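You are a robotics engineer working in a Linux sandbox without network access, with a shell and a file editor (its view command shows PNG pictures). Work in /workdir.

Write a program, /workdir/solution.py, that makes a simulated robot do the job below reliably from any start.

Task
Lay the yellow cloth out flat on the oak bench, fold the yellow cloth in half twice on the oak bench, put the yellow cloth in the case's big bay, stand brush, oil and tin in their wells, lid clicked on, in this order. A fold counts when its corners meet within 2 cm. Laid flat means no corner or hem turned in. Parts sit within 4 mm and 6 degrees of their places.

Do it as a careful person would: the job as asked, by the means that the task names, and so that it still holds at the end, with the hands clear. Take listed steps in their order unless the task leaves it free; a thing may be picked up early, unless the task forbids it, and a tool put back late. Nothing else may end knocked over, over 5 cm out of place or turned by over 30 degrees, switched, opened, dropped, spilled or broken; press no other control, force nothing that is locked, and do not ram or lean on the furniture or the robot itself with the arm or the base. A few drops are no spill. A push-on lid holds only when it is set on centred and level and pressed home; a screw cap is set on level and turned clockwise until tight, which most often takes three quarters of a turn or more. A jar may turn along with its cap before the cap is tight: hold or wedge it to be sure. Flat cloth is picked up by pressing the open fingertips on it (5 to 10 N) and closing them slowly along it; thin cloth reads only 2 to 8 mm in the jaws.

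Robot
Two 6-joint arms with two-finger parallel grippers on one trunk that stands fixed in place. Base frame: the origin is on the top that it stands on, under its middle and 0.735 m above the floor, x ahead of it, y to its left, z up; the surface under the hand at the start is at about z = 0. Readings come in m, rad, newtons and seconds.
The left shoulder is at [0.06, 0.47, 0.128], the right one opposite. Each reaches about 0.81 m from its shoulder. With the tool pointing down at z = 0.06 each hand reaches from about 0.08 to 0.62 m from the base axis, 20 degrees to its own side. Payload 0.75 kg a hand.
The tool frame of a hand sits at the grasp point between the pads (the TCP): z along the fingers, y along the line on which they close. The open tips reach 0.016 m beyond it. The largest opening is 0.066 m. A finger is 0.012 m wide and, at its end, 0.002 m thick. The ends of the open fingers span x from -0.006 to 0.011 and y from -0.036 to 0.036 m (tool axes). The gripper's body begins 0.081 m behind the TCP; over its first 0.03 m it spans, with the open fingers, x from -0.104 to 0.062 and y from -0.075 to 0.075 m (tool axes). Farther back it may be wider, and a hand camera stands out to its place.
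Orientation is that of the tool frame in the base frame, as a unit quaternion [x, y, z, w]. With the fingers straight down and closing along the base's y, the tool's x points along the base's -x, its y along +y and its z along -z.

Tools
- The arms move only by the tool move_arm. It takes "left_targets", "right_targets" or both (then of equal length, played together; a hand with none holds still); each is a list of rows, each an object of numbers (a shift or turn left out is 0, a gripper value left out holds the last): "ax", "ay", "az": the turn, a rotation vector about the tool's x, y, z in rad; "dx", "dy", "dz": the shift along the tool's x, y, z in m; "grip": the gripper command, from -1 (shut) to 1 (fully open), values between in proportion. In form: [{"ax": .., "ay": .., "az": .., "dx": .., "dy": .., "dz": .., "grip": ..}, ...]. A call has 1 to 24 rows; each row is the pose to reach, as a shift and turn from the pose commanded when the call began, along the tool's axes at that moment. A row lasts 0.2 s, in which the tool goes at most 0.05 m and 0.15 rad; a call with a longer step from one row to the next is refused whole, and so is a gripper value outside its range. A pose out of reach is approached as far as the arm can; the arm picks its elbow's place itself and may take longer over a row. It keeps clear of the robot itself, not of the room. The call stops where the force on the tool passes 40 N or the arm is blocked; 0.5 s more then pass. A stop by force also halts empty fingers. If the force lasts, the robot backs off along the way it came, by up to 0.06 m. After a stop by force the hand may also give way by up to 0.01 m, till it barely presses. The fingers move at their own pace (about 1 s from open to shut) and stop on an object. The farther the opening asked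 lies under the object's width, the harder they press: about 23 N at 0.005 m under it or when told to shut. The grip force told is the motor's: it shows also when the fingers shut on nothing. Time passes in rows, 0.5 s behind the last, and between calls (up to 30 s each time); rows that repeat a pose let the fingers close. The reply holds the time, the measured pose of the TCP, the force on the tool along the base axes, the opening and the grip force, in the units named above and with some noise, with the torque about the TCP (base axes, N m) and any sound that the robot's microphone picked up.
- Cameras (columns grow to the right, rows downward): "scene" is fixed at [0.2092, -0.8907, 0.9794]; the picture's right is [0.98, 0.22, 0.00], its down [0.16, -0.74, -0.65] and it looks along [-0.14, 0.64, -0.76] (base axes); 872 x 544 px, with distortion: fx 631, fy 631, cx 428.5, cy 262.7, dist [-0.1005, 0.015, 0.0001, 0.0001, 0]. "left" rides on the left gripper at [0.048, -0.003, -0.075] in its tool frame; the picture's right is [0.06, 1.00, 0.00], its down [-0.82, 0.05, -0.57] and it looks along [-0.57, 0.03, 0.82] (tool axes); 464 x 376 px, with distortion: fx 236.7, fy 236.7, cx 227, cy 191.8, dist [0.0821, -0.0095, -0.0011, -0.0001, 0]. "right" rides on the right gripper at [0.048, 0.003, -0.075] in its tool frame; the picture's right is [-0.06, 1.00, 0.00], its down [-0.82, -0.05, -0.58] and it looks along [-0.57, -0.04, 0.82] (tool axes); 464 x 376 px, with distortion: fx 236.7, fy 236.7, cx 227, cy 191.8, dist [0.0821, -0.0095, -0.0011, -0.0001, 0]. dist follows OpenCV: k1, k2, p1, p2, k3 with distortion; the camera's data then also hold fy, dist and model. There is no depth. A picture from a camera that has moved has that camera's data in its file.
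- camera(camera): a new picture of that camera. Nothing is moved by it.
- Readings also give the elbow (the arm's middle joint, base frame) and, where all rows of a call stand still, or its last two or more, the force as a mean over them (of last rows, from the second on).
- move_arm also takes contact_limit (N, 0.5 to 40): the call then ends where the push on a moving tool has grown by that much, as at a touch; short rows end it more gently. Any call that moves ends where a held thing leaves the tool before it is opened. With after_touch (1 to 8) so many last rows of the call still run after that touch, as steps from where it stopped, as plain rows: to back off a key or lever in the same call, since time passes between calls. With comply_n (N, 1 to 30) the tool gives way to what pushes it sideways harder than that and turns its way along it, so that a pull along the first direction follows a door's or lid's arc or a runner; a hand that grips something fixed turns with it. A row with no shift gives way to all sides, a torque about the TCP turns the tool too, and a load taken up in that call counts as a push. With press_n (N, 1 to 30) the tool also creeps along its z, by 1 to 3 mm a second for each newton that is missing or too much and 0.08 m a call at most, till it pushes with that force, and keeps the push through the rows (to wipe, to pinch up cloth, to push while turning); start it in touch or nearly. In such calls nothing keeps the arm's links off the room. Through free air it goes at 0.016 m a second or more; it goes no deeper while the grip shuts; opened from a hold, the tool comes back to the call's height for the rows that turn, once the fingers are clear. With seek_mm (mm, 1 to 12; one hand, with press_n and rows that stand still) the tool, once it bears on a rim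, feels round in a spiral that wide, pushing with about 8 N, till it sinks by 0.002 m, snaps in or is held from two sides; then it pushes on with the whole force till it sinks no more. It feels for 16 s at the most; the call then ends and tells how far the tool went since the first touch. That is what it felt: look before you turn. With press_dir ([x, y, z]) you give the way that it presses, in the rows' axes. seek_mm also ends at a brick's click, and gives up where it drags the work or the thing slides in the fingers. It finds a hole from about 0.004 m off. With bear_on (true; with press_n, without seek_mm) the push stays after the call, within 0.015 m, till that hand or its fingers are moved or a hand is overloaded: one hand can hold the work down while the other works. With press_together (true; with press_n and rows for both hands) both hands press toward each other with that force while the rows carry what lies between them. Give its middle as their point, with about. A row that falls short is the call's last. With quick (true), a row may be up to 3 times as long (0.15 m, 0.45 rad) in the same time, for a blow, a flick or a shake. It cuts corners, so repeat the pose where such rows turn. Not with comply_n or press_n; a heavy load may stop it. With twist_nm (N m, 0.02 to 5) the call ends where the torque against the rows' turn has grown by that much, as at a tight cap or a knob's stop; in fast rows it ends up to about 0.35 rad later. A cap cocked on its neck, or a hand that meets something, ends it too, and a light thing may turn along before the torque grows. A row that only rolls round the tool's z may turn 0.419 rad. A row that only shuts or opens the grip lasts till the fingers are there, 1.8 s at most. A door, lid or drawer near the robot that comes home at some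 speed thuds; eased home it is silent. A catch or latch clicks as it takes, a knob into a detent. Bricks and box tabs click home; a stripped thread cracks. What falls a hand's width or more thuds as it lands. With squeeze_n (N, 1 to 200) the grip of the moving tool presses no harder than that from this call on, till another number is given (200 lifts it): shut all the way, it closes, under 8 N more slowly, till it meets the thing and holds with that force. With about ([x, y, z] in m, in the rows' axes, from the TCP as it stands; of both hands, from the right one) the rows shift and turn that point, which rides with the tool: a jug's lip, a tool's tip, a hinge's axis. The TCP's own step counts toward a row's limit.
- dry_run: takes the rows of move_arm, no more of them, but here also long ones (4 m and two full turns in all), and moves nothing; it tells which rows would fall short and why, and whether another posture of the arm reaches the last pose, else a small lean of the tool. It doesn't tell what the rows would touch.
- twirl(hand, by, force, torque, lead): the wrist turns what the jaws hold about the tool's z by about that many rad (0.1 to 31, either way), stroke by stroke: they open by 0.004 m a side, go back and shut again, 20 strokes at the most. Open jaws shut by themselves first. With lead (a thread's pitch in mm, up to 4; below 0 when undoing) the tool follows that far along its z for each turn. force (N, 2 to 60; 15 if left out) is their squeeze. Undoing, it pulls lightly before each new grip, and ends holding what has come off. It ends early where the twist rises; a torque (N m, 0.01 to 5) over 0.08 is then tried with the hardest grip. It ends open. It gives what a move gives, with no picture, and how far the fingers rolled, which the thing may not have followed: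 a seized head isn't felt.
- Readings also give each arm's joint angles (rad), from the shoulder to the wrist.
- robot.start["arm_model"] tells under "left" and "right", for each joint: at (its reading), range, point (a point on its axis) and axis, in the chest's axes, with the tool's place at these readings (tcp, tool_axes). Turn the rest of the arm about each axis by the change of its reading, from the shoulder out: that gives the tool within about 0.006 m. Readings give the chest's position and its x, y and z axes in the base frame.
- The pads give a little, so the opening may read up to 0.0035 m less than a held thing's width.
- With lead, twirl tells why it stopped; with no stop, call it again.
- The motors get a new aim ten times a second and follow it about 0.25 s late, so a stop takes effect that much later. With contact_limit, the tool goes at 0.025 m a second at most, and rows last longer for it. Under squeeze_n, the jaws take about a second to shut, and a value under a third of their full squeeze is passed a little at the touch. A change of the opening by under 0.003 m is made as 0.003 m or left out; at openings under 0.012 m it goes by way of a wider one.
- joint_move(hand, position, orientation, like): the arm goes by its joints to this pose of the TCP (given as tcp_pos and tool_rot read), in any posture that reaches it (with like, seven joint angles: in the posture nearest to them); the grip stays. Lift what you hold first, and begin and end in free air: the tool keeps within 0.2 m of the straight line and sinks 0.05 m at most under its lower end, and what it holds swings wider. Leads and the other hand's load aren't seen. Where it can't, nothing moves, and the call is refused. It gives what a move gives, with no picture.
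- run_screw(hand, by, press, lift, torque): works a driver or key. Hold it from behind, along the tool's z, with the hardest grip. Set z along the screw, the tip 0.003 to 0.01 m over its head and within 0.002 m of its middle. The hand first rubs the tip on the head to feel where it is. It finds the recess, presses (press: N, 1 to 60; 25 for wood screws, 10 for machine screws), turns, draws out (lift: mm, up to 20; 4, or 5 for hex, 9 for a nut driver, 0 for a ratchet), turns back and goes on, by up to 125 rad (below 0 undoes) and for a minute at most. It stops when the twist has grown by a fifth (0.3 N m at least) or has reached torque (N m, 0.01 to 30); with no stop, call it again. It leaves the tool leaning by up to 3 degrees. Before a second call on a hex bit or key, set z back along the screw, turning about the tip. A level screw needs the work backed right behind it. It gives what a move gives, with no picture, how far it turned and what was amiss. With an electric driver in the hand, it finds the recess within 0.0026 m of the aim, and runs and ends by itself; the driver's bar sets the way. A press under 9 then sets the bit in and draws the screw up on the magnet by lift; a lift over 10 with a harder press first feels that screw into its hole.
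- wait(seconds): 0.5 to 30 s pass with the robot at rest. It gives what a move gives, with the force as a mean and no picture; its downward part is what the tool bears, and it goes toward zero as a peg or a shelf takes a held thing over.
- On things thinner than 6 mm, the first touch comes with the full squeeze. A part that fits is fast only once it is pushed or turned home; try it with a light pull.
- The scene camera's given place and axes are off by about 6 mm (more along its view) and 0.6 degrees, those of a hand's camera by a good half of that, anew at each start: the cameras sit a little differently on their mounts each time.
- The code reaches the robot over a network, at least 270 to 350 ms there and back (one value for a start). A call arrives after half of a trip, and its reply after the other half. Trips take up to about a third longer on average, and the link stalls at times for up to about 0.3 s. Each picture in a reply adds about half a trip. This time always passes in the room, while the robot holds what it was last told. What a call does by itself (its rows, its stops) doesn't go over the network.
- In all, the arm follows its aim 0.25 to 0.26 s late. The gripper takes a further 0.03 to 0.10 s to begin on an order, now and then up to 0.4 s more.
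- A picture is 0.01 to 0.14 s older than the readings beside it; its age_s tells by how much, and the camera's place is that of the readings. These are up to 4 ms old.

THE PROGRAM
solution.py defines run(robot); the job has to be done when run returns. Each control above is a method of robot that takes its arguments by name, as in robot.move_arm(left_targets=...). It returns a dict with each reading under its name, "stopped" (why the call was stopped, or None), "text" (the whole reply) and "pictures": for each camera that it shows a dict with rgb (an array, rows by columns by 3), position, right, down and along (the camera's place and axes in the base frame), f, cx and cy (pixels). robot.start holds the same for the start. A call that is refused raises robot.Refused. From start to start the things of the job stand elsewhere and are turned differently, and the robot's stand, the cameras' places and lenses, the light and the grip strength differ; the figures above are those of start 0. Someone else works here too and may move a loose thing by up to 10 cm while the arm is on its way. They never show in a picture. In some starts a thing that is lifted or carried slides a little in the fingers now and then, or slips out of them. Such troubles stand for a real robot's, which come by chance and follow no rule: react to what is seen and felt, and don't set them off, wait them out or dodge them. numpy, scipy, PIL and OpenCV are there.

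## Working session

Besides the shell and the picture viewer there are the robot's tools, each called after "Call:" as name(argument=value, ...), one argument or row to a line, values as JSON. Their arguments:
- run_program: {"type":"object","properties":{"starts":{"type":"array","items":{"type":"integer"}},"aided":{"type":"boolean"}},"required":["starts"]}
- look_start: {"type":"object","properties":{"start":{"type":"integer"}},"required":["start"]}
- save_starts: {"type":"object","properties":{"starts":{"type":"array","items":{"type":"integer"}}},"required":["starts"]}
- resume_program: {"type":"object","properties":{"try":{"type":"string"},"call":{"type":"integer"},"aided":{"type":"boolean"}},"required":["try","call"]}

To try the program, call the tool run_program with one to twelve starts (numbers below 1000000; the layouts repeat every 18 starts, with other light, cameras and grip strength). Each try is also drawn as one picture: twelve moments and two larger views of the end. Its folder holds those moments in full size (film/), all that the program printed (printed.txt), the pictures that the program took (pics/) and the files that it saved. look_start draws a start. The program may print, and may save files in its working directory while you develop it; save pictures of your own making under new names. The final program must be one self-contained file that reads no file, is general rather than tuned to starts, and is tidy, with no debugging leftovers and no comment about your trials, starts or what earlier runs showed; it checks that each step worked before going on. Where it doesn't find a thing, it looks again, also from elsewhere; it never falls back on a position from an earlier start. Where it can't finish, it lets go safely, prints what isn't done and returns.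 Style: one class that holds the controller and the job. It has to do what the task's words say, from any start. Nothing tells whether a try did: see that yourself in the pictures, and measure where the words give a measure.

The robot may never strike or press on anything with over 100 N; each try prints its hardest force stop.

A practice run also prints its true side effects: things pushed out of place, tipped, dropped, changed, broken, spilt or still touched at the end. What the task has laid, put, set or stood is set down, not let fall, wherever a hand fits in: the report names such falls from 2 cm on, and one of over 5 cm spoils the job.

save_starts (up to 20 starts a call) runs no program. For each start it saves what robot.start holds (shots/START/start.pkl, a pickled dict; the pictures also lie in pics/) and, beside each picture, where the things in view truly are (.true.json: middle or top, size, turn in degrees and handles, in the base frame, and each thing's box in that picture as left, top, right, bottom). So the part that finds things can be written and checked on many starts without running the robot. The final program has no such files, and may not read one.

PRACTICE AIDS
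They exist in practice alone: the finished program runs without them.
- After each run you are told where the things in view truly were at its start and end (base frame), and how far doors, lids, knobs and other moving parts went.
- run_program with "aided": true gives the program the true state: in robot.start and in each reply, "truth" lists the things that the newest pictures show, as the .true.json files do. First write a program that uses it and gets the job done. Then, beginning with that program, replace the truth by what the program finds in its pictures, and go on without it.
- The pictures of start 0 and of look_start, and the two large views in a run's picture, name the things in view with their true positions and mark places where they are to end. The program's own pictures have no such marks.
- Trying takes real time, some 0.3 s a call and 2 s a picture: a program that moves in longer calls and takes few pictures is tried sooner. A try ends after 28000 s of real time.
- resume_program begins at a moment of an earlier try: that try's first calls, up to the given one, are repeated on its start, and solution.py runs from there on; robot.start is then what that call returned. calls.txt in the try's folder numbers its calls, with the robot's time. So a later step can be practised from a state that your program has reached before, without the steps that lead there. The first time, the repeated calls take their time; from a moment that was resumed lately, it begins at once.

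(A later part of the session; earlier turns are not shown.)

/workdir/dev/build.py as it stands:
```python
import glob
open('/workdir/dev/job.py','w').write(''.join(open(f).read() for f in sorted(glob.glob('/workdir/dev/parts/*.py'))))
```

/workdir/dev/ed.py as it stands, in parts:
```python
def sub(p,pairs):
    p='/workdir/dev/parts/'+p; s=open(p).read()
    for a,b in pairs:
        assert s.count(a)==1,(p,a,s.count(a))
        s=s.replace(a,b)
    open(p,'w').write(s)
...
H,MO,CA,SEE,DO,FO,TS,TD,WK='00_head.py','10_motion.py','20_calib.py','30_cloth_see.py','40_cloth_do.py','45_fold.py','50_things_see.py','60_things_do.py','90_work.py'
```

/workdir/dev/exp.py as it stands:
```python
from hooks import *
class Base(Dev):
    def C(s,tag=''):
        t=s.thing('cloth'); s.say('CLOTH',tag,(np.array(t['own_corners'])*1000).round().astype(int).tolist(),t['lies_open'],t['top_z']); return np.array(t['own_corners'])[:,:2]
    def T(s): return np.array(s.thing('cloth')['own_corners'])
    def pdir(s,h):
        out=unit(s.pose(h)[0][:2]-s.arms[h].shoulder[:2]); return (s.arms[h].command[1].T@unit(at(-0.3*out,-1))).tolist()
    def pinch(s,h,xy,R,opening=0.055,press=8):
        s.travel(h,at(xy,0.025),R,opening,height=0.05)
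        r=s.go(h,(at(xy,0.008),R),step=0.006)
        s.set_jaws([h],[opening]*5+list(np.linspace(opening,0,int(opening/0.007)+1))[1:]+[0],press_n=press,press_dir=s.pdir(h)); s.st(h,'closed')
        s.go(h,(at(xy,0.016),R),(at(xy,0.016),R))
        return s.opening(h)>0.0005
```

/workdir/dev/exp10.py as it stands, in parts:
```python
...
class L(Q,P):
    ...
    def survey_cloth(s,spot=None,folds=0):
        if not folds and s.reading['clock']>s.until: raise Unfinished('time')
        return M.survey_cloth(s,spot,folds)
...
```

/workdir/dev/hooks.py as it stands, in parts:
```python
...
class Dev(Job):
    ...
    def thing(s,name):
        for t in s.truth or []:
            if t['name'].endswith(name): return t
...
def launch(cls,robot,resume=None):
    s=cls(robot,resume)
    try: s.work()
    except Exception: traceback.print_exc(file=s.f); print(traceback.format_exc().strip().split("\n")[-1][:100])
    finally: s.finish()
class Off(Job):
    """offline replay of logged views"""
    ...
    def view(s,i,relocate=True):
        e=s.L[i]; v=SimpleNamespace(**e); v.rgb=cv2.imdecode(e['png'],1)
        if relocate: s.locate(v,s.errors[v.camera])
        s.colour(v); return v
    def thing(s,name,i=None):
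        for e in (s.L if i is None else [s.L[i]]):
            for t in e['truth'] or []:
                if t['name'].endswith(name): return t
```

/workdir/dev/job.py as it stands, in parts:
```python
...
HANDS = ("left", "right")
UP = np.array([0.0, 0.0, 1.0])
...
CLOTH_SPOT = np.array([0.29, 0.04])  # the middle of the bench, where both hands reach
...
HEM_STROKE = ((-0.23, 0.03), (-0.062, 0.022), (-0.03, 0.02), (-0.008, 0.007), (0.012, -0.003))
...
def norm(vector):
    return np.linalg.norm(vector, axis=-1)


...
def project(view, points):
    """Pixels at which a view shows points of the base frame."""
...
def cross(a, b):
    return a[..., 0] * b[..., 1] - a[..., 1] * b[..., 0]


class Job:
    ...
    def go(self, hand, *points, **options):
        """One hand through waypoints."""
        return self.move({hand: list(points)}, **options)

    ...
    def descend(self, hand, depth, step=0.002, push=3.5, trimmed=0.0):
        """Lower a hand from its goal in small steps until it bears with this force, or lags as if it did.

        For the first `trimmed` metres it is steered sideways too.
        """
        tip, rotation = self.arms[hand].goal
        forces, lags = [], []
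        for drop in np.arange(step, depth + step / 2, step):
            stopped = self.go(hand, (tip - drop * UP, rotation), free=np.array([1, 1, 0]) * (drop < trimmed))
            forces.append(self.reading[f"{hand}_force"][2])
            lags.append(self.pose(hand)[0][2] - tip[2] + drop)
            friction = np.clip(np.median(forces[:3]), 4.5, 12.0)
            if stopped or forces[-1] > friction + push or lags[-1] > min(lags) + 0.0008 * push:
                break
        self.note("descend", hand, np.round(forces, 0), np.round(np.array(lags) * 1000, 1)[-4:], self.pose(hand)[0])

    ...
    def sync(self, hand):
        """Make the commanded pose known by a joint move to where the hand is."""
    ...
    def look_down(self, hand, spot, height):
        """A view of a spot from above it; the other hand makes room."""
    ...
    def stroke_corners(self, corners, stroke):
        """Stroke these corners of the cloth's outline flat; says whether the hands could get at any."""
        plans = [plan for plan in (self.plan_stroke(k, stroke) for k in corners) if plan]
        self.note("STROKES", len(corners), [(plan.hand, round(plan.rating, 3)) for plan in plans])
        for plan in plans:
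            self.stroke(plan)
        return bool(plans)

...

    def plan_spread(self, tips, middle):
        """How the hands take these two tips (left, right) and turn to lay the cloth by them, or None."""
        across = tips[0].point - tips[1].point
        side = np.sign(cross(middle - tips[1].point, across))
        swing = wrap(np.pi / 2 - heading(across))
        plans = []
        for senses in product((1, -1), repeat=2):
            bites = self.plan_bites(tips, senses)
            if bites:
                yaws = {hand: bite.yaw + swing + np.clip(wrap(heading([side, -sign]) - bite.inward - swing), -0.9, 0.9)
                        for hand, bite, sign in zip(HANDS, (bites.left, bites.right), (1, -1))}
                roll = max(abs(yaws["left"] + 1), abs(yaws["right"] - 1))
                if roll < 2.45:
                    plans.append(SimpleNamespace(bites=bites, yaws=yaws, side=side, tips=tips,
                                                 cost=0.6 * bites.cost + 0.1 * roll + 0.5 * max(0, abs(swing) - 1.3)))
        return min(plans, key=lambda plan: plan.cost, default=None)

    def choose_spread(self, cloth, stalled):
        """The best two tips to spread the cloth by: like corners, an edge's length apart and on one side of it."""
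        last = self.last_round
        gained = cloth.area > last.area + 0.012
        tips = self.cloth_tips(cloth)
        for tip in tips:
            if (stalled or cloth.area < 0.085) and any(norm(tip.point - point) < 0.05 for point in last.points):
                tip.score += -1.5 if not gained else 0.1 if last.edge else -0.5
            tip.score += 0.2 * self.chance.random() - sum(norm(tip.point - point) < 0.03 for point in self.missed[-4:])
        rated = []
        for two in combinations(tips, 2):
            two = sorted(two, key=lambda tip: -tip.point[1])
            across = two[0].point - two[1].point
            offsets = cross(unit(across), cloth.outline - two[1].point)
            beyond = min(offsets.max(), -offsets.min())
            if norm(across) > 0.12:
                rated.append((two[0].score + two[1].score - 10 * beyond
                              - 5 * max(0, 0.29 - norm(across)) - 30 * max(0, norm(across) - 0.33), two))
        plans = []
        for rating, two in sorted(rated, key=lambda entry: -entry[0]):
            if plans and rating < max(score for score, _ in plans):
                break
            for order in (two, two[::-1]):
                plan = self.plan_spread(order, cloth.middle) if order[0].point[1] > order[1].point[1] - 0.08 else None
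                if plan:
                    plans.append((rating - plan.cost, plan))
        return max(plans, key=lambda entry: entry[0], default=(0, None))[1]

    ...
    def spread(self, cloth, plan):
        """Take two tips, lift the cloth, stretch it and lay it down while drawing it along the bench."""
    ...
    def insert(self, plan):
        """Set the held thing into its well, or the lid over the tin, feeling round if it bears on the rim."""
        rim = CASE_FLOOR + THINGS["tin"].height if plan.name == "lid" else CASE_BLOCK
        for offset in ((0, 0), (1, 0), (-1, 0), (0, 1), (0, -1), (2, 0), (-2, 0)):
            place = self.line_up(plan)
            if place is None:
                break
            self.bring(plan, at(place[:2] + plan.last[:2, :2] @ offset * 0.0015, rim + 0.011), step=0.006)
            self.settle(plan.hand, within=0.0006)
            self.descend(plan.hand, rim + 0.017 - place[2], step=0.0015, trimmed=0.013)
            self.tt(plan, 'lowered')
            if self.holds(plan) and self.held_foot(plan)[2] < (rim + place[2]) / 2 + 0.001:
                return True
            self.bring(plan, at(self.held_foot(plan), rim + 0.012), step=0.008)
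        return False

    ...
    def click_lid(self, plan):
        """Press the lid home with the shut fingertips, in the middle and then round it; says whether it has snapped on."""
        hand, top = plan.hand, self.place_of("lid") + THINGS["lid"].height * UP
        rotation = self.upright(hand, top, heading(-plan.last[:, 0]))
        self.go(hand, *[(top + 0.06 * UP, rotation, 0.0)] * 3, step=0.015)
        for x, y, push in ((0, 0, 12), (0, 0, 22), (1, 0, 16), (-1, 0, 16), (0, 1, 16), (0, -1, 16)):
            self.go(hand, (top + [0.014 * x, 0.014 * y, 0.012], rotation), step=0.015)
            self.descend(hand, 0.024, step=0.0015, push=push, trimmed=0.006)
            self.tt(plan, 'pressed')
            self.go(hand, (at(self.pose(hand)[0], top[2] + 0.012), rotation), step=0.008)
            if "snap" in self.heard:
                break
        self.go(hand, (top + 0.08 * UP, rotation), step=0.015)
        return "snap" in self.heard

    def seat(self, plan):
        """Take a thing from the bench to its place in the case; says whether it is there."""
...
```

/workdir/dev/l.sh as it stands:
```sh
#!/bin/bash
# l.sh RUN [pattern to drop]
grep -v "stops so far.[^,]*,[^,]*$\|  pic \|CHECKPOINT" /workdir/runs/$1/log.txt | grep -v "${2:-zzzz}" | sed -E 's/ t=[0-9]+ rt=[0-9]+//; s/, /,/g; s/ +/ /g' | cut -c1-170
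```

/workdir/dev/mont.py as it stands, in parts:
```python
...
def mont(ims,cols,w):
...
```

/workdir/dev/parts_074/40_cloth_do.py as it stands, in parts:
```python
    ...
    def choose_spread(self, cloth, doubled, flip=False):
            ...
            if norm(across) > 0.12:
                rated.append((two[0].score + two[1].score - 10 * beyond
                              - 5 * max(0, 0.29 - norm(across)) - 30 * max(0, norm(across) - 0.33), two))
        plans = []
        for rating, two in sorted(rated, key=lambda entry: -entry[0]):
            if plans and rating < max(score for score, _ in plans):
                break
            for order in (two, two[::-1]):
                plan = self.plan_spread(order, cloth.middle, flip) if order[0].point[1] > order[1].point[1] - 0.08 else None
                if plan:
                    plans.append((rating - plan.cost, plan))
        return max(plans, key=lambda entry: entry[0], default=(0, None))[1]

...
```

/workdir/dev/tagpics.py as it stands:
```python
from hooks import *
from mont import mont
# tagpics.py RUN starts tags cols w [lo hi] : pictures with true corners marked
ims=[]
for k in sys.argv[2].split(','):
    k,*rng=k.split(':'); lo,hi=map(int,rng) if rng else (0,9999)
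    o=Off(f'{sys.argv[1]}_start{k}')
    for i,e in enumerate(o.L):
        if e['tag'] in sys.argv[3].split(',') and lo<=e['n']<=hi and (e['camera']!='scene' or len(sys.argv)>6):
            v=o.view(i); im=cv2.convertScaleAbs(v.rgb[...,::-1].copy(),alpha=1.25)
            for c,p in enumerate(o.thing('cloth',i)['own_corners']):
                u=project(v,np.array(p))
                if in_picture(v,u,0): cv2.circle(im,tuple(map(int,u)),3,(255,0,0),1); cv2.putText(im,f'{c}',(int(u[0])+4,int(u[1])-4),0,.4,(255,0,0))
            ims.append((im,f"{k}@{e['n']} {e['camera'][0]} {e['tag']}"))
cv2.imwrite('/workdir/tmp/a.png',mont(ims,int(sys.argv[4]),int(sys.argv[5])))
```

```bash
cd /workdir/dev; for s in 1 3 5 6 7 8 9 11 12 15 16 17; do echo -n "$s: "; grep -c "lowered" ../runs/076_start$s/log.txt | tr '\n' ' '; done; echo; for s in 1 3 9 11 12 16; do echo == $s; ./l.sh 076_start$s | sed -n '/PACK brush/,$p' | grep -B1 "lowered" | grep -v "^--" | paste - - | sed -E 's/descend right //; s/\[ ?0\.1[0-9]+ +-0\.[0-9]+ +(0\.[0-9]+) *\]//; s/open.*OFF/OFF/; s/case.*//; s/\t\[[0-9]+\] lowered//; s/true \[[-0-9]+,[-0-9]+,/z/; s/model \[[-0-9]+,[-0-9]+,/m/' | cut -c1-150 | head -14; done
```

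```text
1: 6 3: 29 5: 4 6: 4 7: 5 8: 4 9: 4 11: 4 12: 28 15: 17 16: 3 17: 4 
== 1
[363] [ 1. 4. 4. 5. 5. 5. 4. 4. 4. 4. 4. 4. 5. 4. 6. 4. 6. 6. 5. 5. 5. 14.] [1.4 1.9 1.3 1.9]  brush z5] tilt 0 m0] OFF [-1,1] 
[413] [ 3. 4. 4. 4. 4. 4. 4. 4. 4. 4. 4. 8. 11.] [1.2 0.4 1. 2. ]  oil z17] tilt 1 m13] OFF [-2,-1] 
[433] [ 3. 3. 4. 4. 5. 6. 5. 5. 4. 6. 4. 5. 10.] [1.4 1.1 1.4 1.6]  oil z17] tilt 2 m13] OFF [-2,-2] 
[461] [ 5. 3. 3. 5. 4. 4. 4. 4. 4. 4. 4. 3. 3. 5. 5. 4. 5. 5. 4. 5. 15.] [-0.1 0.7 0.5 1.5]  oil z5] tilt 2 m1] OFF [-1,1] 
[520] [ 1. 2. 4. 4. 4. 4. 4. 3. 3. 4. 4. 4. 4. 3. 4. 4. 4. 8. 16.] [1.4 1.3 1. 2.4]  tin z8] tilt 1 m5] OFF [-1,2] 
[587] [-0. 2. 4. 4. 4. 4. 5. 4. 5. 5. 4. 5. 12.] [2.1 2.5 2.7 3.5]  lid z21] tilt 0 m24] OFF [1,1] 
== 3
[507] [-0. 1. 4.] [0.8 2.3 3.8]  brush z32] tilt 1 m30] OFF [1,4] 
[535] [ 2. 3. 4. 4. 4. 5. 5. 4. 5. 4. 5. 5. 6. 6. 4. 4. 5. 5. 5. 5. 11.] [3. 2.8 2.6 3.8]  brush z5] tilt 1 m3] OFF [-1,1] 
[577] [0. 0. 3. 3.] [0.4 1.1 2.2 3.6]  oil z30] tilt 1 m29] OFF [2,3] 
[590] [-3. -1. 1. 1. 1. 3.] [2.3 2.3 3.6 4.9]  oil z28] tilt 1 m27] OFF [1,0] 
[605] [2. 3. 5. 3. 3. 4. 5. 3.] [3.6 4.1 4.1 4.6]  oil z25] tilt 1 m24] OFF [1,2] 
[616] [ 1. -1. -0. 2.] [1.9 0.4 1.6 3.3]  oil z30] tilt 1 m28] OFF [-1,1] 
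[636] [ 2. 3. 3. 2. 4. 2. 4. 4. 4. 4. 4. 5. 13.] [3.9 3.4 4.1 4.7]  oil z17] tilt 1 m16] OFF [2,1] 
[646] [-4. -2. 1.] [0.7 2.3 4. ]  oil z32] tilt 1 m31] OFF [1,-1] 
[665] [ 4. 5. 4. 4. 4. 5. 4. 4. 5. 4. 4. 13.] [1.5 1.3 1.9 2.6]  oil z17] tilt 1 m16] OFF [0,3] 
[702] [0. 1. 2. 5.] [0.7 1.8 2.4 3.8]  oil z30] tilt 1 m29] OFF [2,3] 
[714] [-3. -0. 2. 2. 2.] [3.1 3.6 3. 4.3]  oil z29] tilt 0 m28] OFF [0,-1] 
[733] [ 4. 4. 5. 3. 5. 4. 4. 5. 4. 4. 7. 12.] [0.7 0.8 0.8 1.8]  oil z16] tilt 1 m15] OFF [0,2] 
[743] [-6. -2. 2.] [0.6 3.1 4.6]  oil z32] tilt 1 m31] OFF [0,3] 
[755] [-0. 1. 2. 1. 4.] [0.8 1.9 2.3 3.2]  oil z28] tilt 1 m27] OFF [2,2] 
== 9
[399] [ 1. 4. 4. 4. 4. 4. 4. 4. 5. 5. 6. 5. 6. 5. 6. 4. 5. 5. 12.] [ 0.2 -0.2 0.5 1. ]  brush z5] tilt 0 m3] OFF [-1,1] 
[456] [ 3. 5. 4. 4. 5. 5. 4. 5. 4. 5. 6. 5. 5. 4. 5. 4. 5. 4. 11.] [1. 0.6 0.3 1.2]  oil z5] tilt 1 m4] OFF [-1,0] 
[517] [ 3. 4. 4. 5. 5. 4. 4. 4. 3. 4. 4. 3. 3. 4. 4. 4. 4. 4. 6. 10.] [1.5 1.7 1.6 2.9]  tin z5] tilt 0 m4] OFF [-1,1] 
[761] [0. 5. 5. 4. 4. 5. 4. 5. 5. 5. 4. 7. 9.] [2.7 3.2 2.2 3.5]  lid z21] tilt 1 m24] OFF [1,0] 
== 11
[374] [ 3. 4. 4. 5. 4. 4. 4. 4. 5. 5. 5. 6. 6. 5. 4. 5. 5. 4. 4. 5. 15.] [0.9 1.1 1.5 2.4]  brush z5] tilt 1 m2] OFF [1,1] 
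[434] [ 2. 4. 4. 4. 4. 5. 4. 5. 5. 3. 5. 5. 4. 4. 5. 4. 4. 4. 4. 11.] [1.1 0.7 0.7 0.9]  oil z5] tilt 0 m2] OFF [-1,1] 
[494] [-2. 2. 3. 3. 4. 4. 5. 4. 4. 3. 4. 3. 3. 3. 4. 4. 5. 4. 4. 7. 14.] [0.8 1.4 1.4 2.6]  tin z5] tilt 0 m2] OFF [1,2] 
[629] [ 1. 5. 5. 4. 3. 3. 4. 4. 5. 5. 6. 10.] [1.5 1. 1.1 1.7]  lid z21] tilt 0 m24] OFF [0,0] 
== 12
[365] [-3. -0. 1. -0. -1. 2.] [3.2 1.8 3.1 4.6]  brush z27] tilt 1 m27] OFF [1,4] 
[378] [1. 1. 2. 3. 4. 4.] [0.8 2.1 2.1 3.1]  brush z26] tilt 1 m25] OFF [-2,0] 
[393] [0. 3. 3. 2. 3. 4. 5. 4. 5. 4.] [3.4 3.7 4.1 4.8]  brush z21] tilt 2 m21] OFF [1,3] 
[412] [ 2. 2. 3. 3. 3. 4. 4. 4. 4. 4. 7. 12.] [2.4 2. 1.9 3.2]  brush z17] tilt 2 m16] OFF [-2,2] 
[432] [ 2. 1. 2. 3. 3. 5. 3. 3. 5. 4. 5. 4. 11.] [3.5 3.9 3.8 3.9]  brush z16] tilt 3 m15] OFF [1,1] 
[444] [-2. 2. 2. 1. 2. 3.] [4. 2.9 3.7 4.1]  brush z26] tilt 3 m26] OFF [-2,0] 
[464] [ 2. 3. 4. 4. 4. 4. 5. 5. 5. 4. 5. 4. 14.] [2.8 2.4 3.2 4.2]  brush z15] tilt 5 m16] OFF [2,4] 
[503] [-2. 2. 2. 2. 2. 3.] [3.5 2.5 3.7 4.3]  brush z27] tilt 1 m26] OFF [1,3] 
[518] [2. 2. 2. 3. 3. 4. 4. 4.] [1. 2.2 2.7 2.9]  brush z23] tilt 1 m22] OFF [-1,1] 
[536] [ 2. 2. 4. 3. 4. 4. 3. 5. 4. 4. 13.] [1.4 1.2 1. 2. ]  brush z17] tilt 1 m16] OFF [3,3] 
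[553] [-1. 1. 2. 4. 4. 3. 3. 3. 4. 4.] [3.6 4. 4.7 5.2]  brush z22] tilt 2 m21] OFF [-1,4] 
[567] [-1. 1. 3. 1. 2. 4. 4.] [2.5 3.4 4.5 5. ]  brush z26] tilt 1 m25] OFF [2,1] 
[583] [1. 1. 2. 3. 3. 4. 2. 4. 5.] [2.9 3.3 3.4 4.1]  brush z22] tilt 1 m22] OFF [-2,1] 
[602] [ 3. 3. 3. 4. 4. 4. 4. 4. 4. 5. 4. 14.] [1.9 2.2 2.2 2.7]  brush z16] tilt 3 m16] OFF [2,5] 
== 16
[364] [ 1. 2. 5. 4. 5. 5. 4. 4. 4. 5. 5. 6. 5. 5. 5. 6. 6. 6. 6. 11.] [0.6 0.7 1.1 2.3]  brush z5] tilt 1 m3] OFF [-1,2] 
[422] [ 3. 3. 4. 4. 4. 4. 5. 4. 4. 5. 4. 5. 4. 4. 5. 5. 4. 4. 4. 14.] [1.2 1.7 1.2 2. ]  oil z5] tilt 1 m3] OFF [-2,1] 
[482] [ 2. 4. 4. 4. 3. 4. 4. 4. 4. 4. 5. 4. 4. 4. 4. 5. 4. 5. 3. 7. 14.] [2.5 2.7 3. 4.2]  tin z5] tilt 0 m4] OFF [-1,2] 
```

```bash
cd /workdir/dev; ./l.sh 076_start3 | sed -n '/PACK oil/,$p' | grep "lowered\|REL\|match dark" | sed -E 's/open.*OFF/OFF/; s/case.*//' | cut -c1-120 | sed -n '1,40p'; grep -h REL ../runs/076*/log.txt | awk '{n[$5]++; f[$5]+=$8; ff[$5]+=$8*$8; l[$5]+=$10; ll[$5]+=$10*$10} END {for (k in n) print k, n[k], f[k]/n[k], sqrt(ff[k]/n[k]-(f[k]/n[k])^2), l[k]/n[k], sqrt(ll[k]/n[k]-(l[k]/n[k])^2)}'; grep -n "seek" *.py parts/*.py parts_old1/*.py | head
```

```text
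[569] match dark [1.] [ 0.1486 -0.2832 0.004 ]
[569] REL oil measured-true fwd -0.2 left -0.5 dz -2 tilt 1
[577] lowered oil true [147,-275,30] tilt 1 model [151,-278,29] OFF [2,3] 
[580] match dark [1.] [ 0.1486 -0.2832 0.004 ]
[580] REL oil measured-true fwd 0.2 left -0.0 dz -1 tilt 1
[590] lowered oil true [146,-278,28] tilt 1 model [151,-281,27] OFF [1,0] 
[593] match dark [1.] [ 0.1486 -0.2832 0.004 ]
[593] REL oil measured-true fwd -0.4 left -0.1 dz -1 tilt 1
[605] lowered oil true [146,-276,25] tilt 1 model [150,-279,24] OFF [1,2] 
[608] match dark [1.] [ 0.1476 -0.2822 0.004 ]
[608] REL oil measured-true fwd 0.1 left -0.6 dz -2 tilt 1
[616] lowered oil true [144,-277,30] tilt 1 model [148,-281,28] OFF [-1,1] 
[619] match dark [1.] [ 0.1486 -0.2832 0.004 ]
[619] REL oil measured-true fwd -0.1 left -0.8 dz -1 tilt 1
[636] lowered oil true [147,-277,17] tilt 1 model [152,-281,16] OFF [2,1] 
[639] match dark [1.] [ 0.1496 -0.2842 0.004 ]
[639] REL oil measured-true fwd -0.0 left -0.8 dz -1 tilt 1
[646] lowered oil true [146,-279,32] tilt 1 model [151,-284,31] OFF [1,-1] 
[649] match dark [1.] [ 0.1476 -0.2822 0.004 ]
[649] REL oil measured-true fwd -0.1 left -0.7 dz -2 tilt 1
[665] lowered oil true [145,-275,17] tilt 1 model [150,-278,16] OFF [0,3] 
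[695] match dark [1.] [ 0.1487 -0.2836 0.004 ]
[695] REL oil measured-true fwd 0.5 left -0.2 dz -1 tilt 0
[702] lowered oil true [147,-275,30] tilt 1 model [151,-278,29] OFF [2,3] 
[705] match dark [1.] [ 0.1487 -0.2836 0.004 ]
[705] REL oil measured-true fwd 0.0 left -0.6 dz -2 tilt 0
[714] lowered oil true [145,-279,29] tilt 0 model [150,-283,28] OFF [0,-1] 
[717] match dark [1.] [ 0.1487 -0.2836 0.004 ]
[717] REL oil measured-true fwd -0.2 left 0.0 dz -1 tilt 0
[733] lowered oil true [145,-276,16] tilt 1 model [149,-279,15] OFF [0,2] 
[736] match dark [1.] [ 0.1487 -0.2836 0.004 ]
[736] REL oil measured-true fwd -0.6 left 0.1 dz -1 tilt 1
[743] lowered oil true [145,-275,32] tilt 1 model [150,-279,31] OFF [0,3] 
[746] match dark [1.] [ 0.1477 -0.2826 0.004 ]
[746] REL oil measured-true fwd 0.0 left -0.4 dz -1 tilt 1
[755] lowered oil true [147,-276,28] tilt 1 model [152,-280,27] OFF [2,2] 
[758] match dark [1.] [ 0.1497 -0.2836 0.004 ]
[758] REL oil measured-true fwd -0.4 left 0.5 dz -2 tilt 0
[768] lowered oil true [146,-279,28] tilt 1 model [151,-283,27] OFF [1,-1] 
[771] match dark [1.] [ 0.1497 -0.2836 0.004 ]
oil 39 1.08974 3.73506 -0.24359 0.833527
tin 11 -0.472727 0.307751 -1.08182 0.809959
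lid 22 -0.927273 0.61436 -0.0545455 0.403087
brush 40 -0.63 0.54 -0.51 0.44486
parts_old1/60_things_do.py:101:            self.set_jaws([hand], [0.0] * 3, press_n=8, seek_mm=5, press_dir=self.press_way(hand))
parts_old1/60_things_do.py:102:            self.st(hand, 'seek')
```

```bash
cd /workdir/dev; cat exp4.py exp6.py; cat ../solution.py; cat ed.py; ls ../runs/076_start1/ck*; grep -n "^ *19[5-9]\|^ *20[01]" ../runs/076_start1/calls.txt | cut -c1-120
```

```text
from exp import *
import re
def here(): return int(re.search(r'start(\d+)',os.getcwd()).group(1)) if 'start' in os.getcwd() else -1
FULL={'brush':'brush','oil':'bottle','tin':'wax tin','lid':'lid'}
mm=lambda a:np.round(np.asarray(a)*1e3).astype(int).tolist()
class M(Dev):
    C=Base.C; T=Base.T
    def __init__(s,*a):
        Dev.__init__(s,*a); s.maps=[]; s.i0=0
    def gaps(s,tag):
        T=s.T(); s.C(tag); s.say('GAPS',tag,[(i,j,int(norm(T[i]-T[j])*1e3)) for i,j in combinations(range(4),2) if norm(T[i]-T[j])<0.12])
    def roll_log(s,hands,tag):
        for h in hands:
            t,r=s.pose(h); s.say('ROLL',tag,h,(t*1e3).round(1),'rise %.0f'%(r[2,1]*1e3),'Fz',s.reading[h+'_force'][2],'T %.2f'%(np.array(s.reading[h+'_wrist_torque'])@r[:,0]),s.opening(h))
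        s.C(tag)
    def survey_cloth(s,*a,**k):
        s.i0=len(s.views); return Dev.survey_cloth(s,*a,**k)
    def state_log(s,cl,b,seen,made):
        s.gaps('survey'); s.say('STATE seen',seen,'made',made,'area',round(cl.area,4),'open',s.thing('cloth')['lies_open'],b and (mm(b.sides),mm(b.bulge),mm(b.blunt),b.points.round(1).tolist()))
        s.maps.append(dict(views=range(s.i0,len(s.views)),tips=None,truth=s.T(),tag=f'{seen}')); s.made=made; s.ck('survey')
    def tr(s,name):
        t=s.thing(FULL[name])
        if t: s.__dict__.setdefault('last',{})[name]=t
        return s.last[name]
    def tt(s,name,hand,goal=None):
        t=s.tr(name); f=at(t['centre'],t['foot_top_z'][0]); tip,R=s.pose(hand)
        s.say('   TRUE',name,(f*1e3).round(),'tilt',t['tilt'],'model-true',((tip+R@s.held-f)*1e3).round(1),'' if goal is None else ('true-goal',((f-goal)*1e3).round(1)))
    def true_feet(s):
        for n in THINGS:
            try: t=s.tr(n); s.feet[n]=at(t['centre'],0)
            except Exception: s.say('no truth',n)
class N(M):
    def old(s,run,n):
        o=Off(run); m=[m for m in o.maps if o.L[m['views'][-1]]['n']==n][0]
        cl=s.map_cloth([o.view(i) for i in m['views']],0.003+LAYER*(s.made or 0)); return cl,s.fit_box(cl)
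    def slow_pinch(s,hand,bite,force=8,stages=(0.0,.3,.55,.8,1.0)):
        s.travel(hand, at(bite.spot, 0.0) - 0.06 * bite.rotation[:, 2], bite.rotation, OPEN, height=0.09)
        s.aim_bite(bite, s.sight_tip(hand,bite), bite.layers)
        spot, rotation, opening = bite.spot, bite.rotation, bite.opening
        s.go(hand, *[(at(spot, z), rotation, opening) for z in (0.035, 0.006 + LAYER * bite.layers)], step=0.008)
        last=0
        for st in stages:
            position, axes = s.arms[hand].command
            shares=np.zeros(4) if st==0 else np.linspace(last,st,4)[1:]
            s.send({hand: [(position + (share-last) * at(bite.grip - spot, 0.0), axes, (1 - share) * opening) for share in shares]}, press_n=force, press_dir=s.press_way(hand),bear_on=True)
            last=st; s.st(hand,f'stage {st}'); s.C(); s.pic(hand,f'{st}')
        for z in (0.025,0.06,0.12):
            s.go(hand,(at(bite.grip+0.3*(z-.025)*along(bite.inward),z),rotation),step=0.02); s.C(f'z{z}'); s.pic(hand,f'z{z}')
    def edge_trial(s,hand,point,inward,sense,opening=0.06,outside=0.008,roll=0.06,force=8,pics=True,lift=0.09):
        tip=cloth_tip(np.array(point),inward,2,False,opening); tip.outside=outside
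        b=s.plan_bite(hand,tip,sense); s.make_room(other(hand),(at(b.spot,.05),b.rotation))
        s.travel(hand, at(b.spot, 0.06), b.rotation, OPEN, height=0.09)
        s.aim_bite(b, s.sight_tip(hand,b), 2)
        R=hand_down(b.yaw,b.tilt*along(b.yaw)+roll*along(inward)); s.C('before')
        s.go(hand, *[(at(b.spot, z), R, opening) for z in (0.035, 0.008)], step=0.008)
        position, axes = s.arms[hand].command
        shares = np.r_[np.zeros(4), np.linspace(0, 1, int(opening / 0.007) + 1), np.ones(3)]
        s.send({hand: [(position + share * at(b.grip - b.spot, 0.0), axes, (1 - share) * opening) for share in shares]}, press_n=force, press_dir=s.press_way(hand))
        s.st(hand,f'closed tilt {b.tilt} grip {mm(b.grip)}'); s.C('closed'); pics and s.pic(hand,'closed')
        g=s.pose(hand)[0][:2]
        s.go(hand,(at(g,0.025),R),(at(g+0.025*along(inward),lift),R),step=0.015); s.C('up'); s.pic(hand,'up')
        s.go(hand,(at(g,0.025),R),(at(g,0.01),R),step=0.015)
        s.go(hand,(at(g-0.012*along(inward),0.01),R,0.024),(at(g-0.02*along(inward),0.02),R,0.024),(at(g-0.04*along(inward),0.035),R,0.024),(at(g-0.04*along(inward),0.06),R,OPEN),step=0.006); s.C('released')
        pics and s.pic(hand,'rel')
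    def watch(s,target,tip=(.37,.0,.07),hand='left'):
        tip=np.array(tip); best=max(((min(s.slack(hand,tip,R),.3)-.1*abs(d),R) for d in (0,.3,-.3,.6,-.6) for R in [hand_viewing(tip,np.array(target),heading(np.array(target)-tip)+np.pi+d)]),key=lambda e:e[0])
        best2=max(((min(s.slack(hand,tip,R),.3)-.1*abs(d),R) for d in (0,.3,-.3,.6,-.6) for R in [hand_viewing(tip,np.array(target),heading(np.array(target)-tip)+d)]),key=lambda e:e[0])
        R=best2[1] if best2[0]>0.03 else best[1]
        s.travel(hand,tip,R,OPEN,height=.1)
    def roll_pinch(s,hand,b,h,cap=0.015,force=8,stages=((0,.0),(0,.3),(.3,.6),(.6,1.)),eye='left'):
        s.travel(hand, at(b.spot, 0.06), b.rotation, OPEN, height=0.09)
        s.aim_bite(b, s.sight_tip(hand,b), b.layers); w=b.opening
        def P(share):
            roll=h/np.clip((1-share)*w,cap,w-b.outside-.006)
            return at(b.spot+share*(b.grip-b.spot),0), hand_down(b.yaw,b.tilt*along(b.yaw)+roll*along(b.inward))
        s.go(hand, *[(at(b.spot, z), P(0)[1], w) for z in (0.035, 0.011)], step=0.008)
        for a,e in stages:
            position, axes = s.arms[hand].command; t0,R0=P(a)
            shares=np.r_[np.zeros(4*(a==0)),np.linspace(a,e,int((e-a)*w/.006)+2)[1:],np.ones(4*(e==1))]
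            rows=[(position+(t-R@TIP)-(t0-R0@TIP),R@R0.T@axes,(1-k)*w) for k in shares for t,R in [P(k)]]
            s.send({hand:rows},press_n=force,press_dir=s.press_way(hand),**({'bear_on':True} if e<1 else {}))
            s.st(hand,f'stage {e}'); eye and s.pic(eye,f'{e}'); s.pic(hand,f'{e}')
        s.go(hand,(at(b.grip,0.02),b.rotation),(at(b.grip+0.01*along(b.inward),0.055),b.rotation),step=0.012); s.st(hand,'up'); s.C('up'); eye and s.pic(eye,'up'); s.pic(hand,'up')
from exp5 import *
class Q(N):
    def fix(s):
        for k,v in dict(floor=dict.fromkeys(HANDS,0.),chance=np.random.default_rng(0),heard='',missed=[],packed=[],heap=None,retry=False).items(): s.__dict__.setdefault(k,v)
    def result(s,spot,z,tag):
        cl=s.survey_cloth(np.array(spot),z); box=s.fit_box(cl); s.state_log(cl,box,s.count_folds(cl,box),tag); return cl,box
import sys; sys.path.insert(0,'/workdir/dev')
from exp10 import *
class Exp(L):
    def work(s): s.lab()
def run(robot): launch(Exp,robot)
def sub(p,pairs):
    p='/workdir/dev/parts/'+p; s=open(p).read()
    for a,b in pairs:
        assert s.count(a)==1,(p,a,s.count(a))
        s=s.replace(a,b)
    open(p,'w').write(s)
def between(p,start,end,new):
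    p='/workdir/dev/parts/'+p; s=open(p).read(); i=s.index(start); j=s.index(end,i) if end else len(s)
    open(p,'w').write(s[:i]+new+s[j:])
H,MO,CA,SEE,DO,FO,TS,TD,WK='00_head.py','10_motion.py','20_calib.py','30_cloth_see.py','40_cloth_do.py','45_fold.py','50_things_see.py','60_things_do.py','90_work.py'
../runs/076_start1/ck_118.pkl
../runs/076_start1/ck_155.pkl
../runs/076_start1/ck_179.pkl
../runs/076_start1/ck_198.pkl
../runs/076_start1/ck_233.pkl
../runs/076_start1/ck_256.pkl
../runs/076_start1/ck_279.pkl
../runs/076_start1/ck_307.pkl
../runs/076_start1/ck_84.pkl
../runs/076_start1/ck_87.pkl
195:195 411.2 s move_arm
196:196 411.6 s camera
197:197 414.9 s move_arm
198:198 415.2 s camera
199:199 421.1 s move_arm
200:200 421.4 s camera
201:201 424.0 s move_arm
```

```bash
cd /workdir/dev; cp -r parts parts_076; cat > /tmp/x.py <<'E'
from ed import *
sub(MO,[("""            if stopped or forces[-1] > friction + push or lags[-1] > min(lags) + 0.0008 * push:""",
"""            if stopped or forces[-1] > friction + push or lags[-1] > min(lags) + 0.005 + 0.0004 * push:""")])
sub(TD,[("for offset in ((0, 0), (1, 0), (-1, 0), (0, 1), (0, -1), (2, 0), (-2, 0)):","for offset in ((0, 0), (0, 0), (1, 0), (-1, 0), (0, 1), (0, -1)):"),
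("self.descend(plan.hand, rim + 0.017 - place[2], step=0.0015, trimmed=0.013)","self.descend(plan.hand, rim + 0.02 - place[2], step=0.0015, trimmed=0.014)"),
("< (rim + place[2]) / 2 + 0.001:","< (rim + place[2]) / 2 + 0.002:"),
("""        self.go(hand, *[(top + 0.06 * UP, rotation, 0.0)] * 3, step=0.015)
        for x, y, push in ((0, 0, 12), (0, 0, 22), (1, 0, 16), (-1, 0, 16), (0, 1, 16), (0, -1, 16)):""",
"""        earlier, self.heard = self.heard, ""
        self.go(hand, *[(top + 0.06 * UP, rotation, 0.0)] * 3, step=0.015)
        for x, y, push in ((0, 0, 14), (0, 0, 24), (1, 0, 18), (-1, 0, 18), (0, 1, 18), (0, -1, 18)):"""),
("self.descend(hand, 0.024, step=0.0015, push=push, trimmed=0.006)","self.descend(hand, 0.028, step=0.0015, push=push, trimmed=0.006)"),
("""        return "snap" in self.heard

    def seat""","""        return "snap" in earlier + self.heard

    def seat""")])
sub(DO,[("""    def plan_spread(self, tips, middle):
        \"\"\"How the hands take these two tips (left, right) and turn to lay the cloth by them, or None.\"\"\"
        across = tips[0].point - tips[1].point
        side = np.sign(cross(middle - tips[1].point, across))""",
"""    def plan_spread(self, tips, middle, flip):
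        \"\"\"How the hands take these two tips (left, right) and turn to lay the cloth by them, or None.

        With `flip` it comes to lie on its other face.
        \"\"\"
        across = tips[0].point - tips[1].point
        side = np.sign(cross(middle - tips[1].point, across)) * (-1 if flip else 1)"""),
("def choose_spread(self, cloth, stalled):","def choose_spread(self, cloth, stalled, flip=False):"),
("self.plan_spread(order, cloth.middle) if","self.plan_spread(order, cloth.middle, flip) if")])
E
PYTHONPATH=. python3 /tmp/x.py && python3 build.py
cat > ../solution.py <<'E'
import sys; sys.path.insert(0,'/workdir/dev')
from exp10 import *
class Exp(L):
    until=9999
    def close(s,c,tag):
        T=s.T()[c]; hand='left' if T[1]>0 else 'right'
        s.look_down(hand,T[:2],0.1); s.views[-1]['tag']=tag
    def strokes(s):
        cl=s.cloth
        if cl.box is not None and s.stroke_corners([k for k in np.argsort(-cl.box.blunt)[:2] if cl.box.blunt[k] > 0.011], HEM_STROKE): s.survey_cloth(CLOTH_SPOT)
    def stretch(s,*a):
        r=L.stretch(s,*a); s.pic('scene','hang'); return r
    def work(s):
        for h in HANDS: s.sync(h)
        s.close(1,'close')
        s.spread(s.cloth,s.choose_spread(s.cloth,False,True)); s.survey_cloth(CLOTH_SPOT); s.close(1,'close')
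        s.strokes(); s.close(1,'close')
        s.spread(s.cloth,s.choose_spread(s.cloth,False,False)); s.survey_cloth(CLOTH_SPOT); s.close(1,'close')
def run(robot): launch(Exp,robot,'/workdir/runs/076_start1/ck_198.pkl')
E
```

```text
(no output)
```

Call:
resume_program(
  try="076_start1",
  call=198,
  aided=true,
)

```text
start 1: the program ran to its end; ended at 658 s after 104 calls; force stops 0; side effects: none; picture: runs/077_start1/film.png
truly, at the start (base frame, m): yellow cloth middle [0.249, 0.031, 0.011], its own corners [[0.173, 0.045, 0.001], [0.193, -0.045, 0.001], [0.315, -0.023, 0.004], [0.277, 0.191, 0.001]], 33% lying open; oak bench top [0.225, 0.035, 0.0], turned -90.0 degrees; case's big bay top [0.287, -0.29, 0.005], turned -90.0 degrees; small wax tin middle [0.006, 0.218, 0.013], turned -139.0 degrees; small oil bottle middle [0.153, 0.14, 0.04], turned -56.0 degrees; round polish brush middle [0.242, 0.228, 0.032], turned -42.0 degrees; small wax tin lid middle [0.231, 0.431, 0.006], turned 65.0 degrees; small carton of corners middle [0.59, -0.481, 0.025], turned -86.0 degrees; small carton of zip pulls middle [0.59, -0.403, 0.029], turned -90.0 degrees; small carton of sliders middle [0.59, -0.325, 0.033], turned -93.0 degrees; care case middle [0.24, -0.29, 0.016], turned -90.0 degrees; small carton of toggles middle [0.59, 0.331, 0.025], turned -85.0 degrees; small carton of clasps middle [0.59, 0.409, 0.029], turned -93.0 degrees; small carton of strap ends middle [0.59, 0.487, 0.033], turned -91.0 degrees
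truly, at the end (base frame, m): yellow cloth middle [0.306, 0.047, 0.001], its own corners [[0.466, -0.101, 0.003], [0.159, -0.114, 0.008], [0.146, 0.192, 0.001], [0.448, 0.199, 0.009]], 99% lying open; oak bench top [0.225, 0.035, 0.0], turned -90.0 degrees; case's big bay top [0.287, -0.29, 0.005], turned -90.0 degrees; small wax tin middle [0.305, 0.499, 0.013], turned -41.0 degrees; small oil bottle middle [0.404, 0.501, 0.04], turned 23.0 degrees; round polish brush middle [0.33, 0.399, 0.032], turned -4.0 degrees; small wax tin lid middle [0.231, 0.431, 0.006], turned 65.0 degrees; care case middle [0.24, -0.29, 0.016], turned -90.0 degrees; small carton of toggles middle [0.59, 0.331, 0.025], turned -85.0 degrees; small carton of clasps middle [0.59, 0.409, 0.029], turned -93.0 degrees; small carton of strap ends middle [0.59, 0.487, 0.033], turned -91.0 degrees
```

```bash
cd /workdir/dev; ./l.sh 077_start1 "descend\|sighted\|closed" | grep "STATE\|STROKES\|CLOTH\|pinch\|span" | cut -c1-130; python3 tagpics.py 077 1 close,before,after 4 460
```

```text
[208] pinch left [0.1976 0.1713] yaw 0.73 tilt 0.0 True 0.0018
[214] pinch right [ 0.1802 -0.1333] yaw -0.94 tilt 0.0 True 0.0014
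[219] CLOTH span 0.272 0.0018 0.0021 [[233,-97,341],[217,-67,43],[281,215,68],[229,181,338]] 0.15 0.35
[222] CLOTH opened [[484,-97,17],[225,-63,31],[239,227,1],[483,185,12]] 0.81 0.031
[223] CLOTH released [[514,-101,2],[227,-62,31],[234,226,1],[518,182,24]] 0.94 0.031
[225] CLOTH ironed [[514,-101,1],[227,-62,31],[234,226,1],[518,182,24]] 0.94 0.031
[226] CLOTH ironed [[514,-101,1],[227,-62,31],[234,226,1],[519,182,24]] 0.94 0.031
[227] CLOTH ironed [[514,-101,1],[227,-62,31],[234,226,1],[519,182,24]] 0.94 0.031
[238] CLOTH survey [[514,-101,1],[227,-62,31],[234,226,1],[519,182,24]] 0.94 0.031
[238] STATE seen None made 0 area 0.0929 open 0.94 ([312,292,299,324],17,[32,3,2,8],[3.1,2.0,2.4,1.7])
[240] STROKES 1 [('right',np.float64(0.031))]
[246] CLOTH before [[514,-101,1],[227,-62,31],[233,225,1],[519,182,24]] 0.94 0.031
[248] CLOTH stroked [[508,-107,1],[203,-101,0],[224,218,1],[521,186,14]] 0.95 0.014
[251] CLOTH after [[508,-108,2],[199,-81,8],[231,225,1],[524,185,13]] 0.95 0.013
[260] CLOTH survey [[508,-108,2],[199,-81,8],[231,225,1],[524,185,13]] 0.95 0.013
[260] STATE seen 0 made 0 area 0.0943 open 0.95 ([307,305,296,320],7,[4,3,4,7],[1.6,2.1,2.3,1.8])
[268] pinch left [0.2313 0.226 ] yaw -2.39 tilt 0.0 True 0.0018
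[275] pinch right [ 0.1927 -0.0731] yaw 2.27 tilt 0.0 True 0.0018
[280] CLOTH span 0.280 0.0018 0.0018 [[371,-91,38],[357,-110,346],[352,181,333],[363,206,69]] 0.14 0.346
[283] CLOTH opened [[466,-101,3],[159,-114,10],[149,190,1],[448,199,9]] 0.98 0.01
[284] CLOTH released [[466,-101,3],[159,-113,10],[149,190,1],[448,199,9]] 0.98 0.01
[286] CLOTH ironed [[466,-101,3],[159,-113,10],[149,190,1],[448,199,9]] 0.98 0.01
[287] CLOTH ironed [[466,-101,3],[159,-114,10],[146,192,1],[448,199,9]] 0.99 0.01
[288] CLOTH ironed [[466,-101,3],[159,-114,7],[146,192,1],[448,199,9]] 0.99 0.009
[300] CLOTH survey [[466,-101,3],[159,-114,8],[146,192,1],[448,199,9]] 0.99 0.009
[300] STATE seen 0 made 0 area 0.0979 open 0.99 ([317,315,312,309],4,[7,4,5,11],[2.0,2.1,2.0,2.5])
```

View /workdir/tmp/a.png

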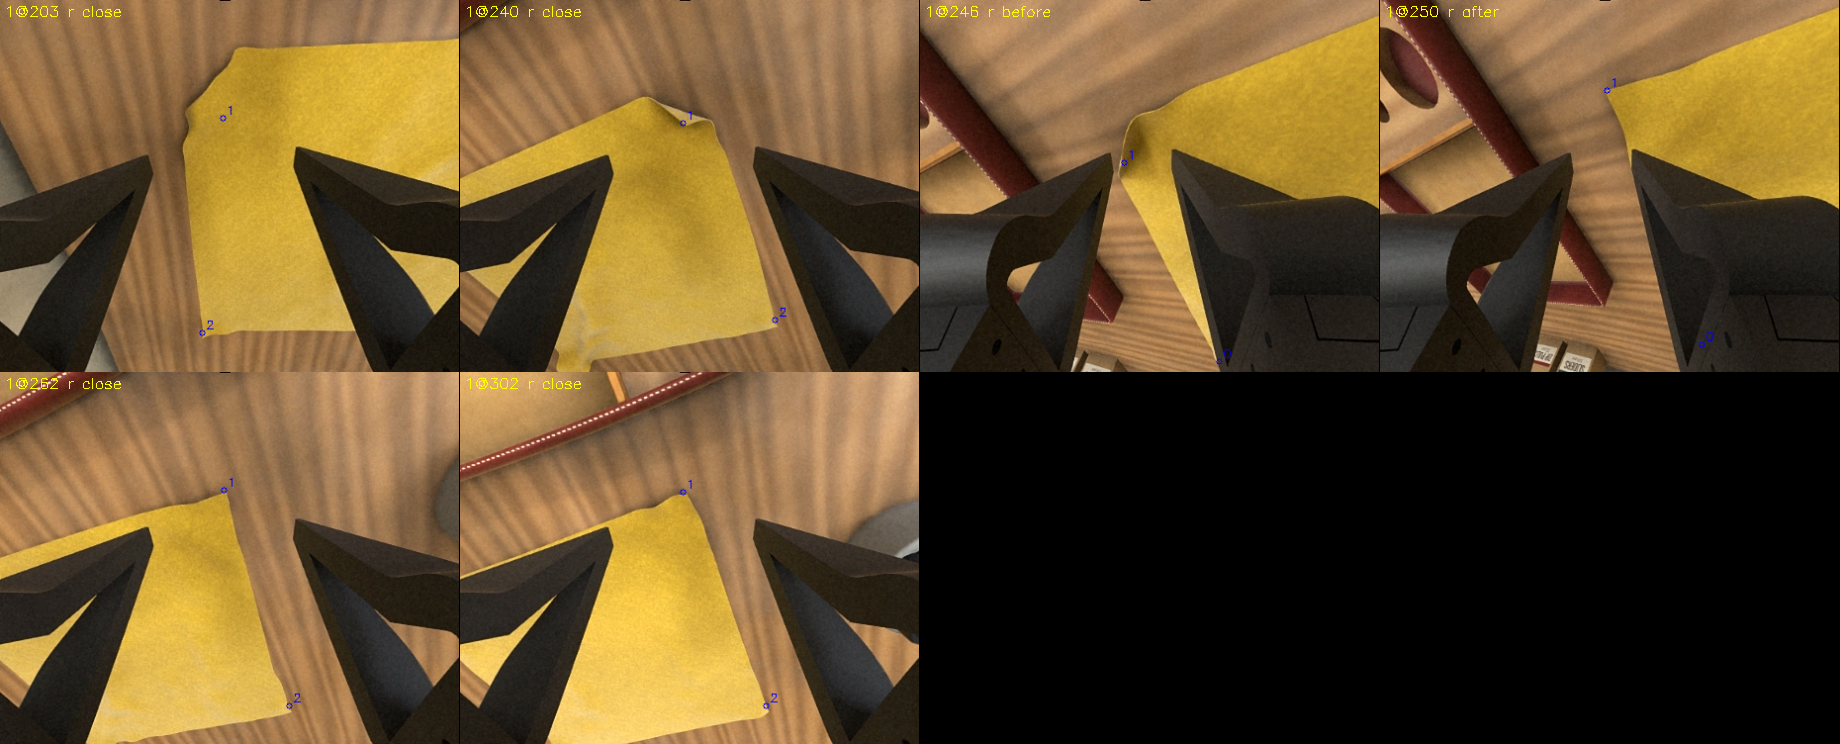

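```bash
cd /workdir/dev; cat > cz.py <<'E'
from hooks import *
from mont import mont
ims=[]
for k in sys.argv[2].split(','):
    o=Off(f'{sys.argv[1]}_start{k}')
    for i,e in enumerate(o.L):
        if e['tag'] in sys.argv[3].split(','):
            v=o.view(i); T=np.array(o.thing('cloth',i)['own_corners']); u=project(v,T); m=u.mean(0)
            r=75; g=v.rgb.astype(np.float32); crop=cv2.getRectSubPix(g,(2*r,2*r),tuple(map(float,m)))
            lo_,hi_=np.percentile(crop[...,:2].mean(2),[3,99.5]); crop=np.clip((crop-lo_*.7)/(hi_-lo_*.7)*245,0,255).astype(np.uint8)[...,::-1]
            crop=cv2.resize(crop,None,fx=3,fy=3,interpolation=cv2.INTER_CUBIC)
            for c,p in enumerate(u):
                q=tuple(map(int,(p-m+r)*3)); cv2.circle(crop,q,2,(255,0,0),-1)
            gap=max(norm(a[:2]-b[:2]) for a in T for b in T)
            ims.append((crop,f"{k} {e['tag']} gap {gap*1e3:.0f} z{np.round(T[:,2]*1e3).astype(int).tolist()}"))
cv2.imwrite('/workdir/tmp/a.png',mont(ims,int(sys.argv[4]),450))
E
python3 cz.py 076 6,17,9,8,5,3,15,7 top,oblique 4
```

```text
(no output)
```

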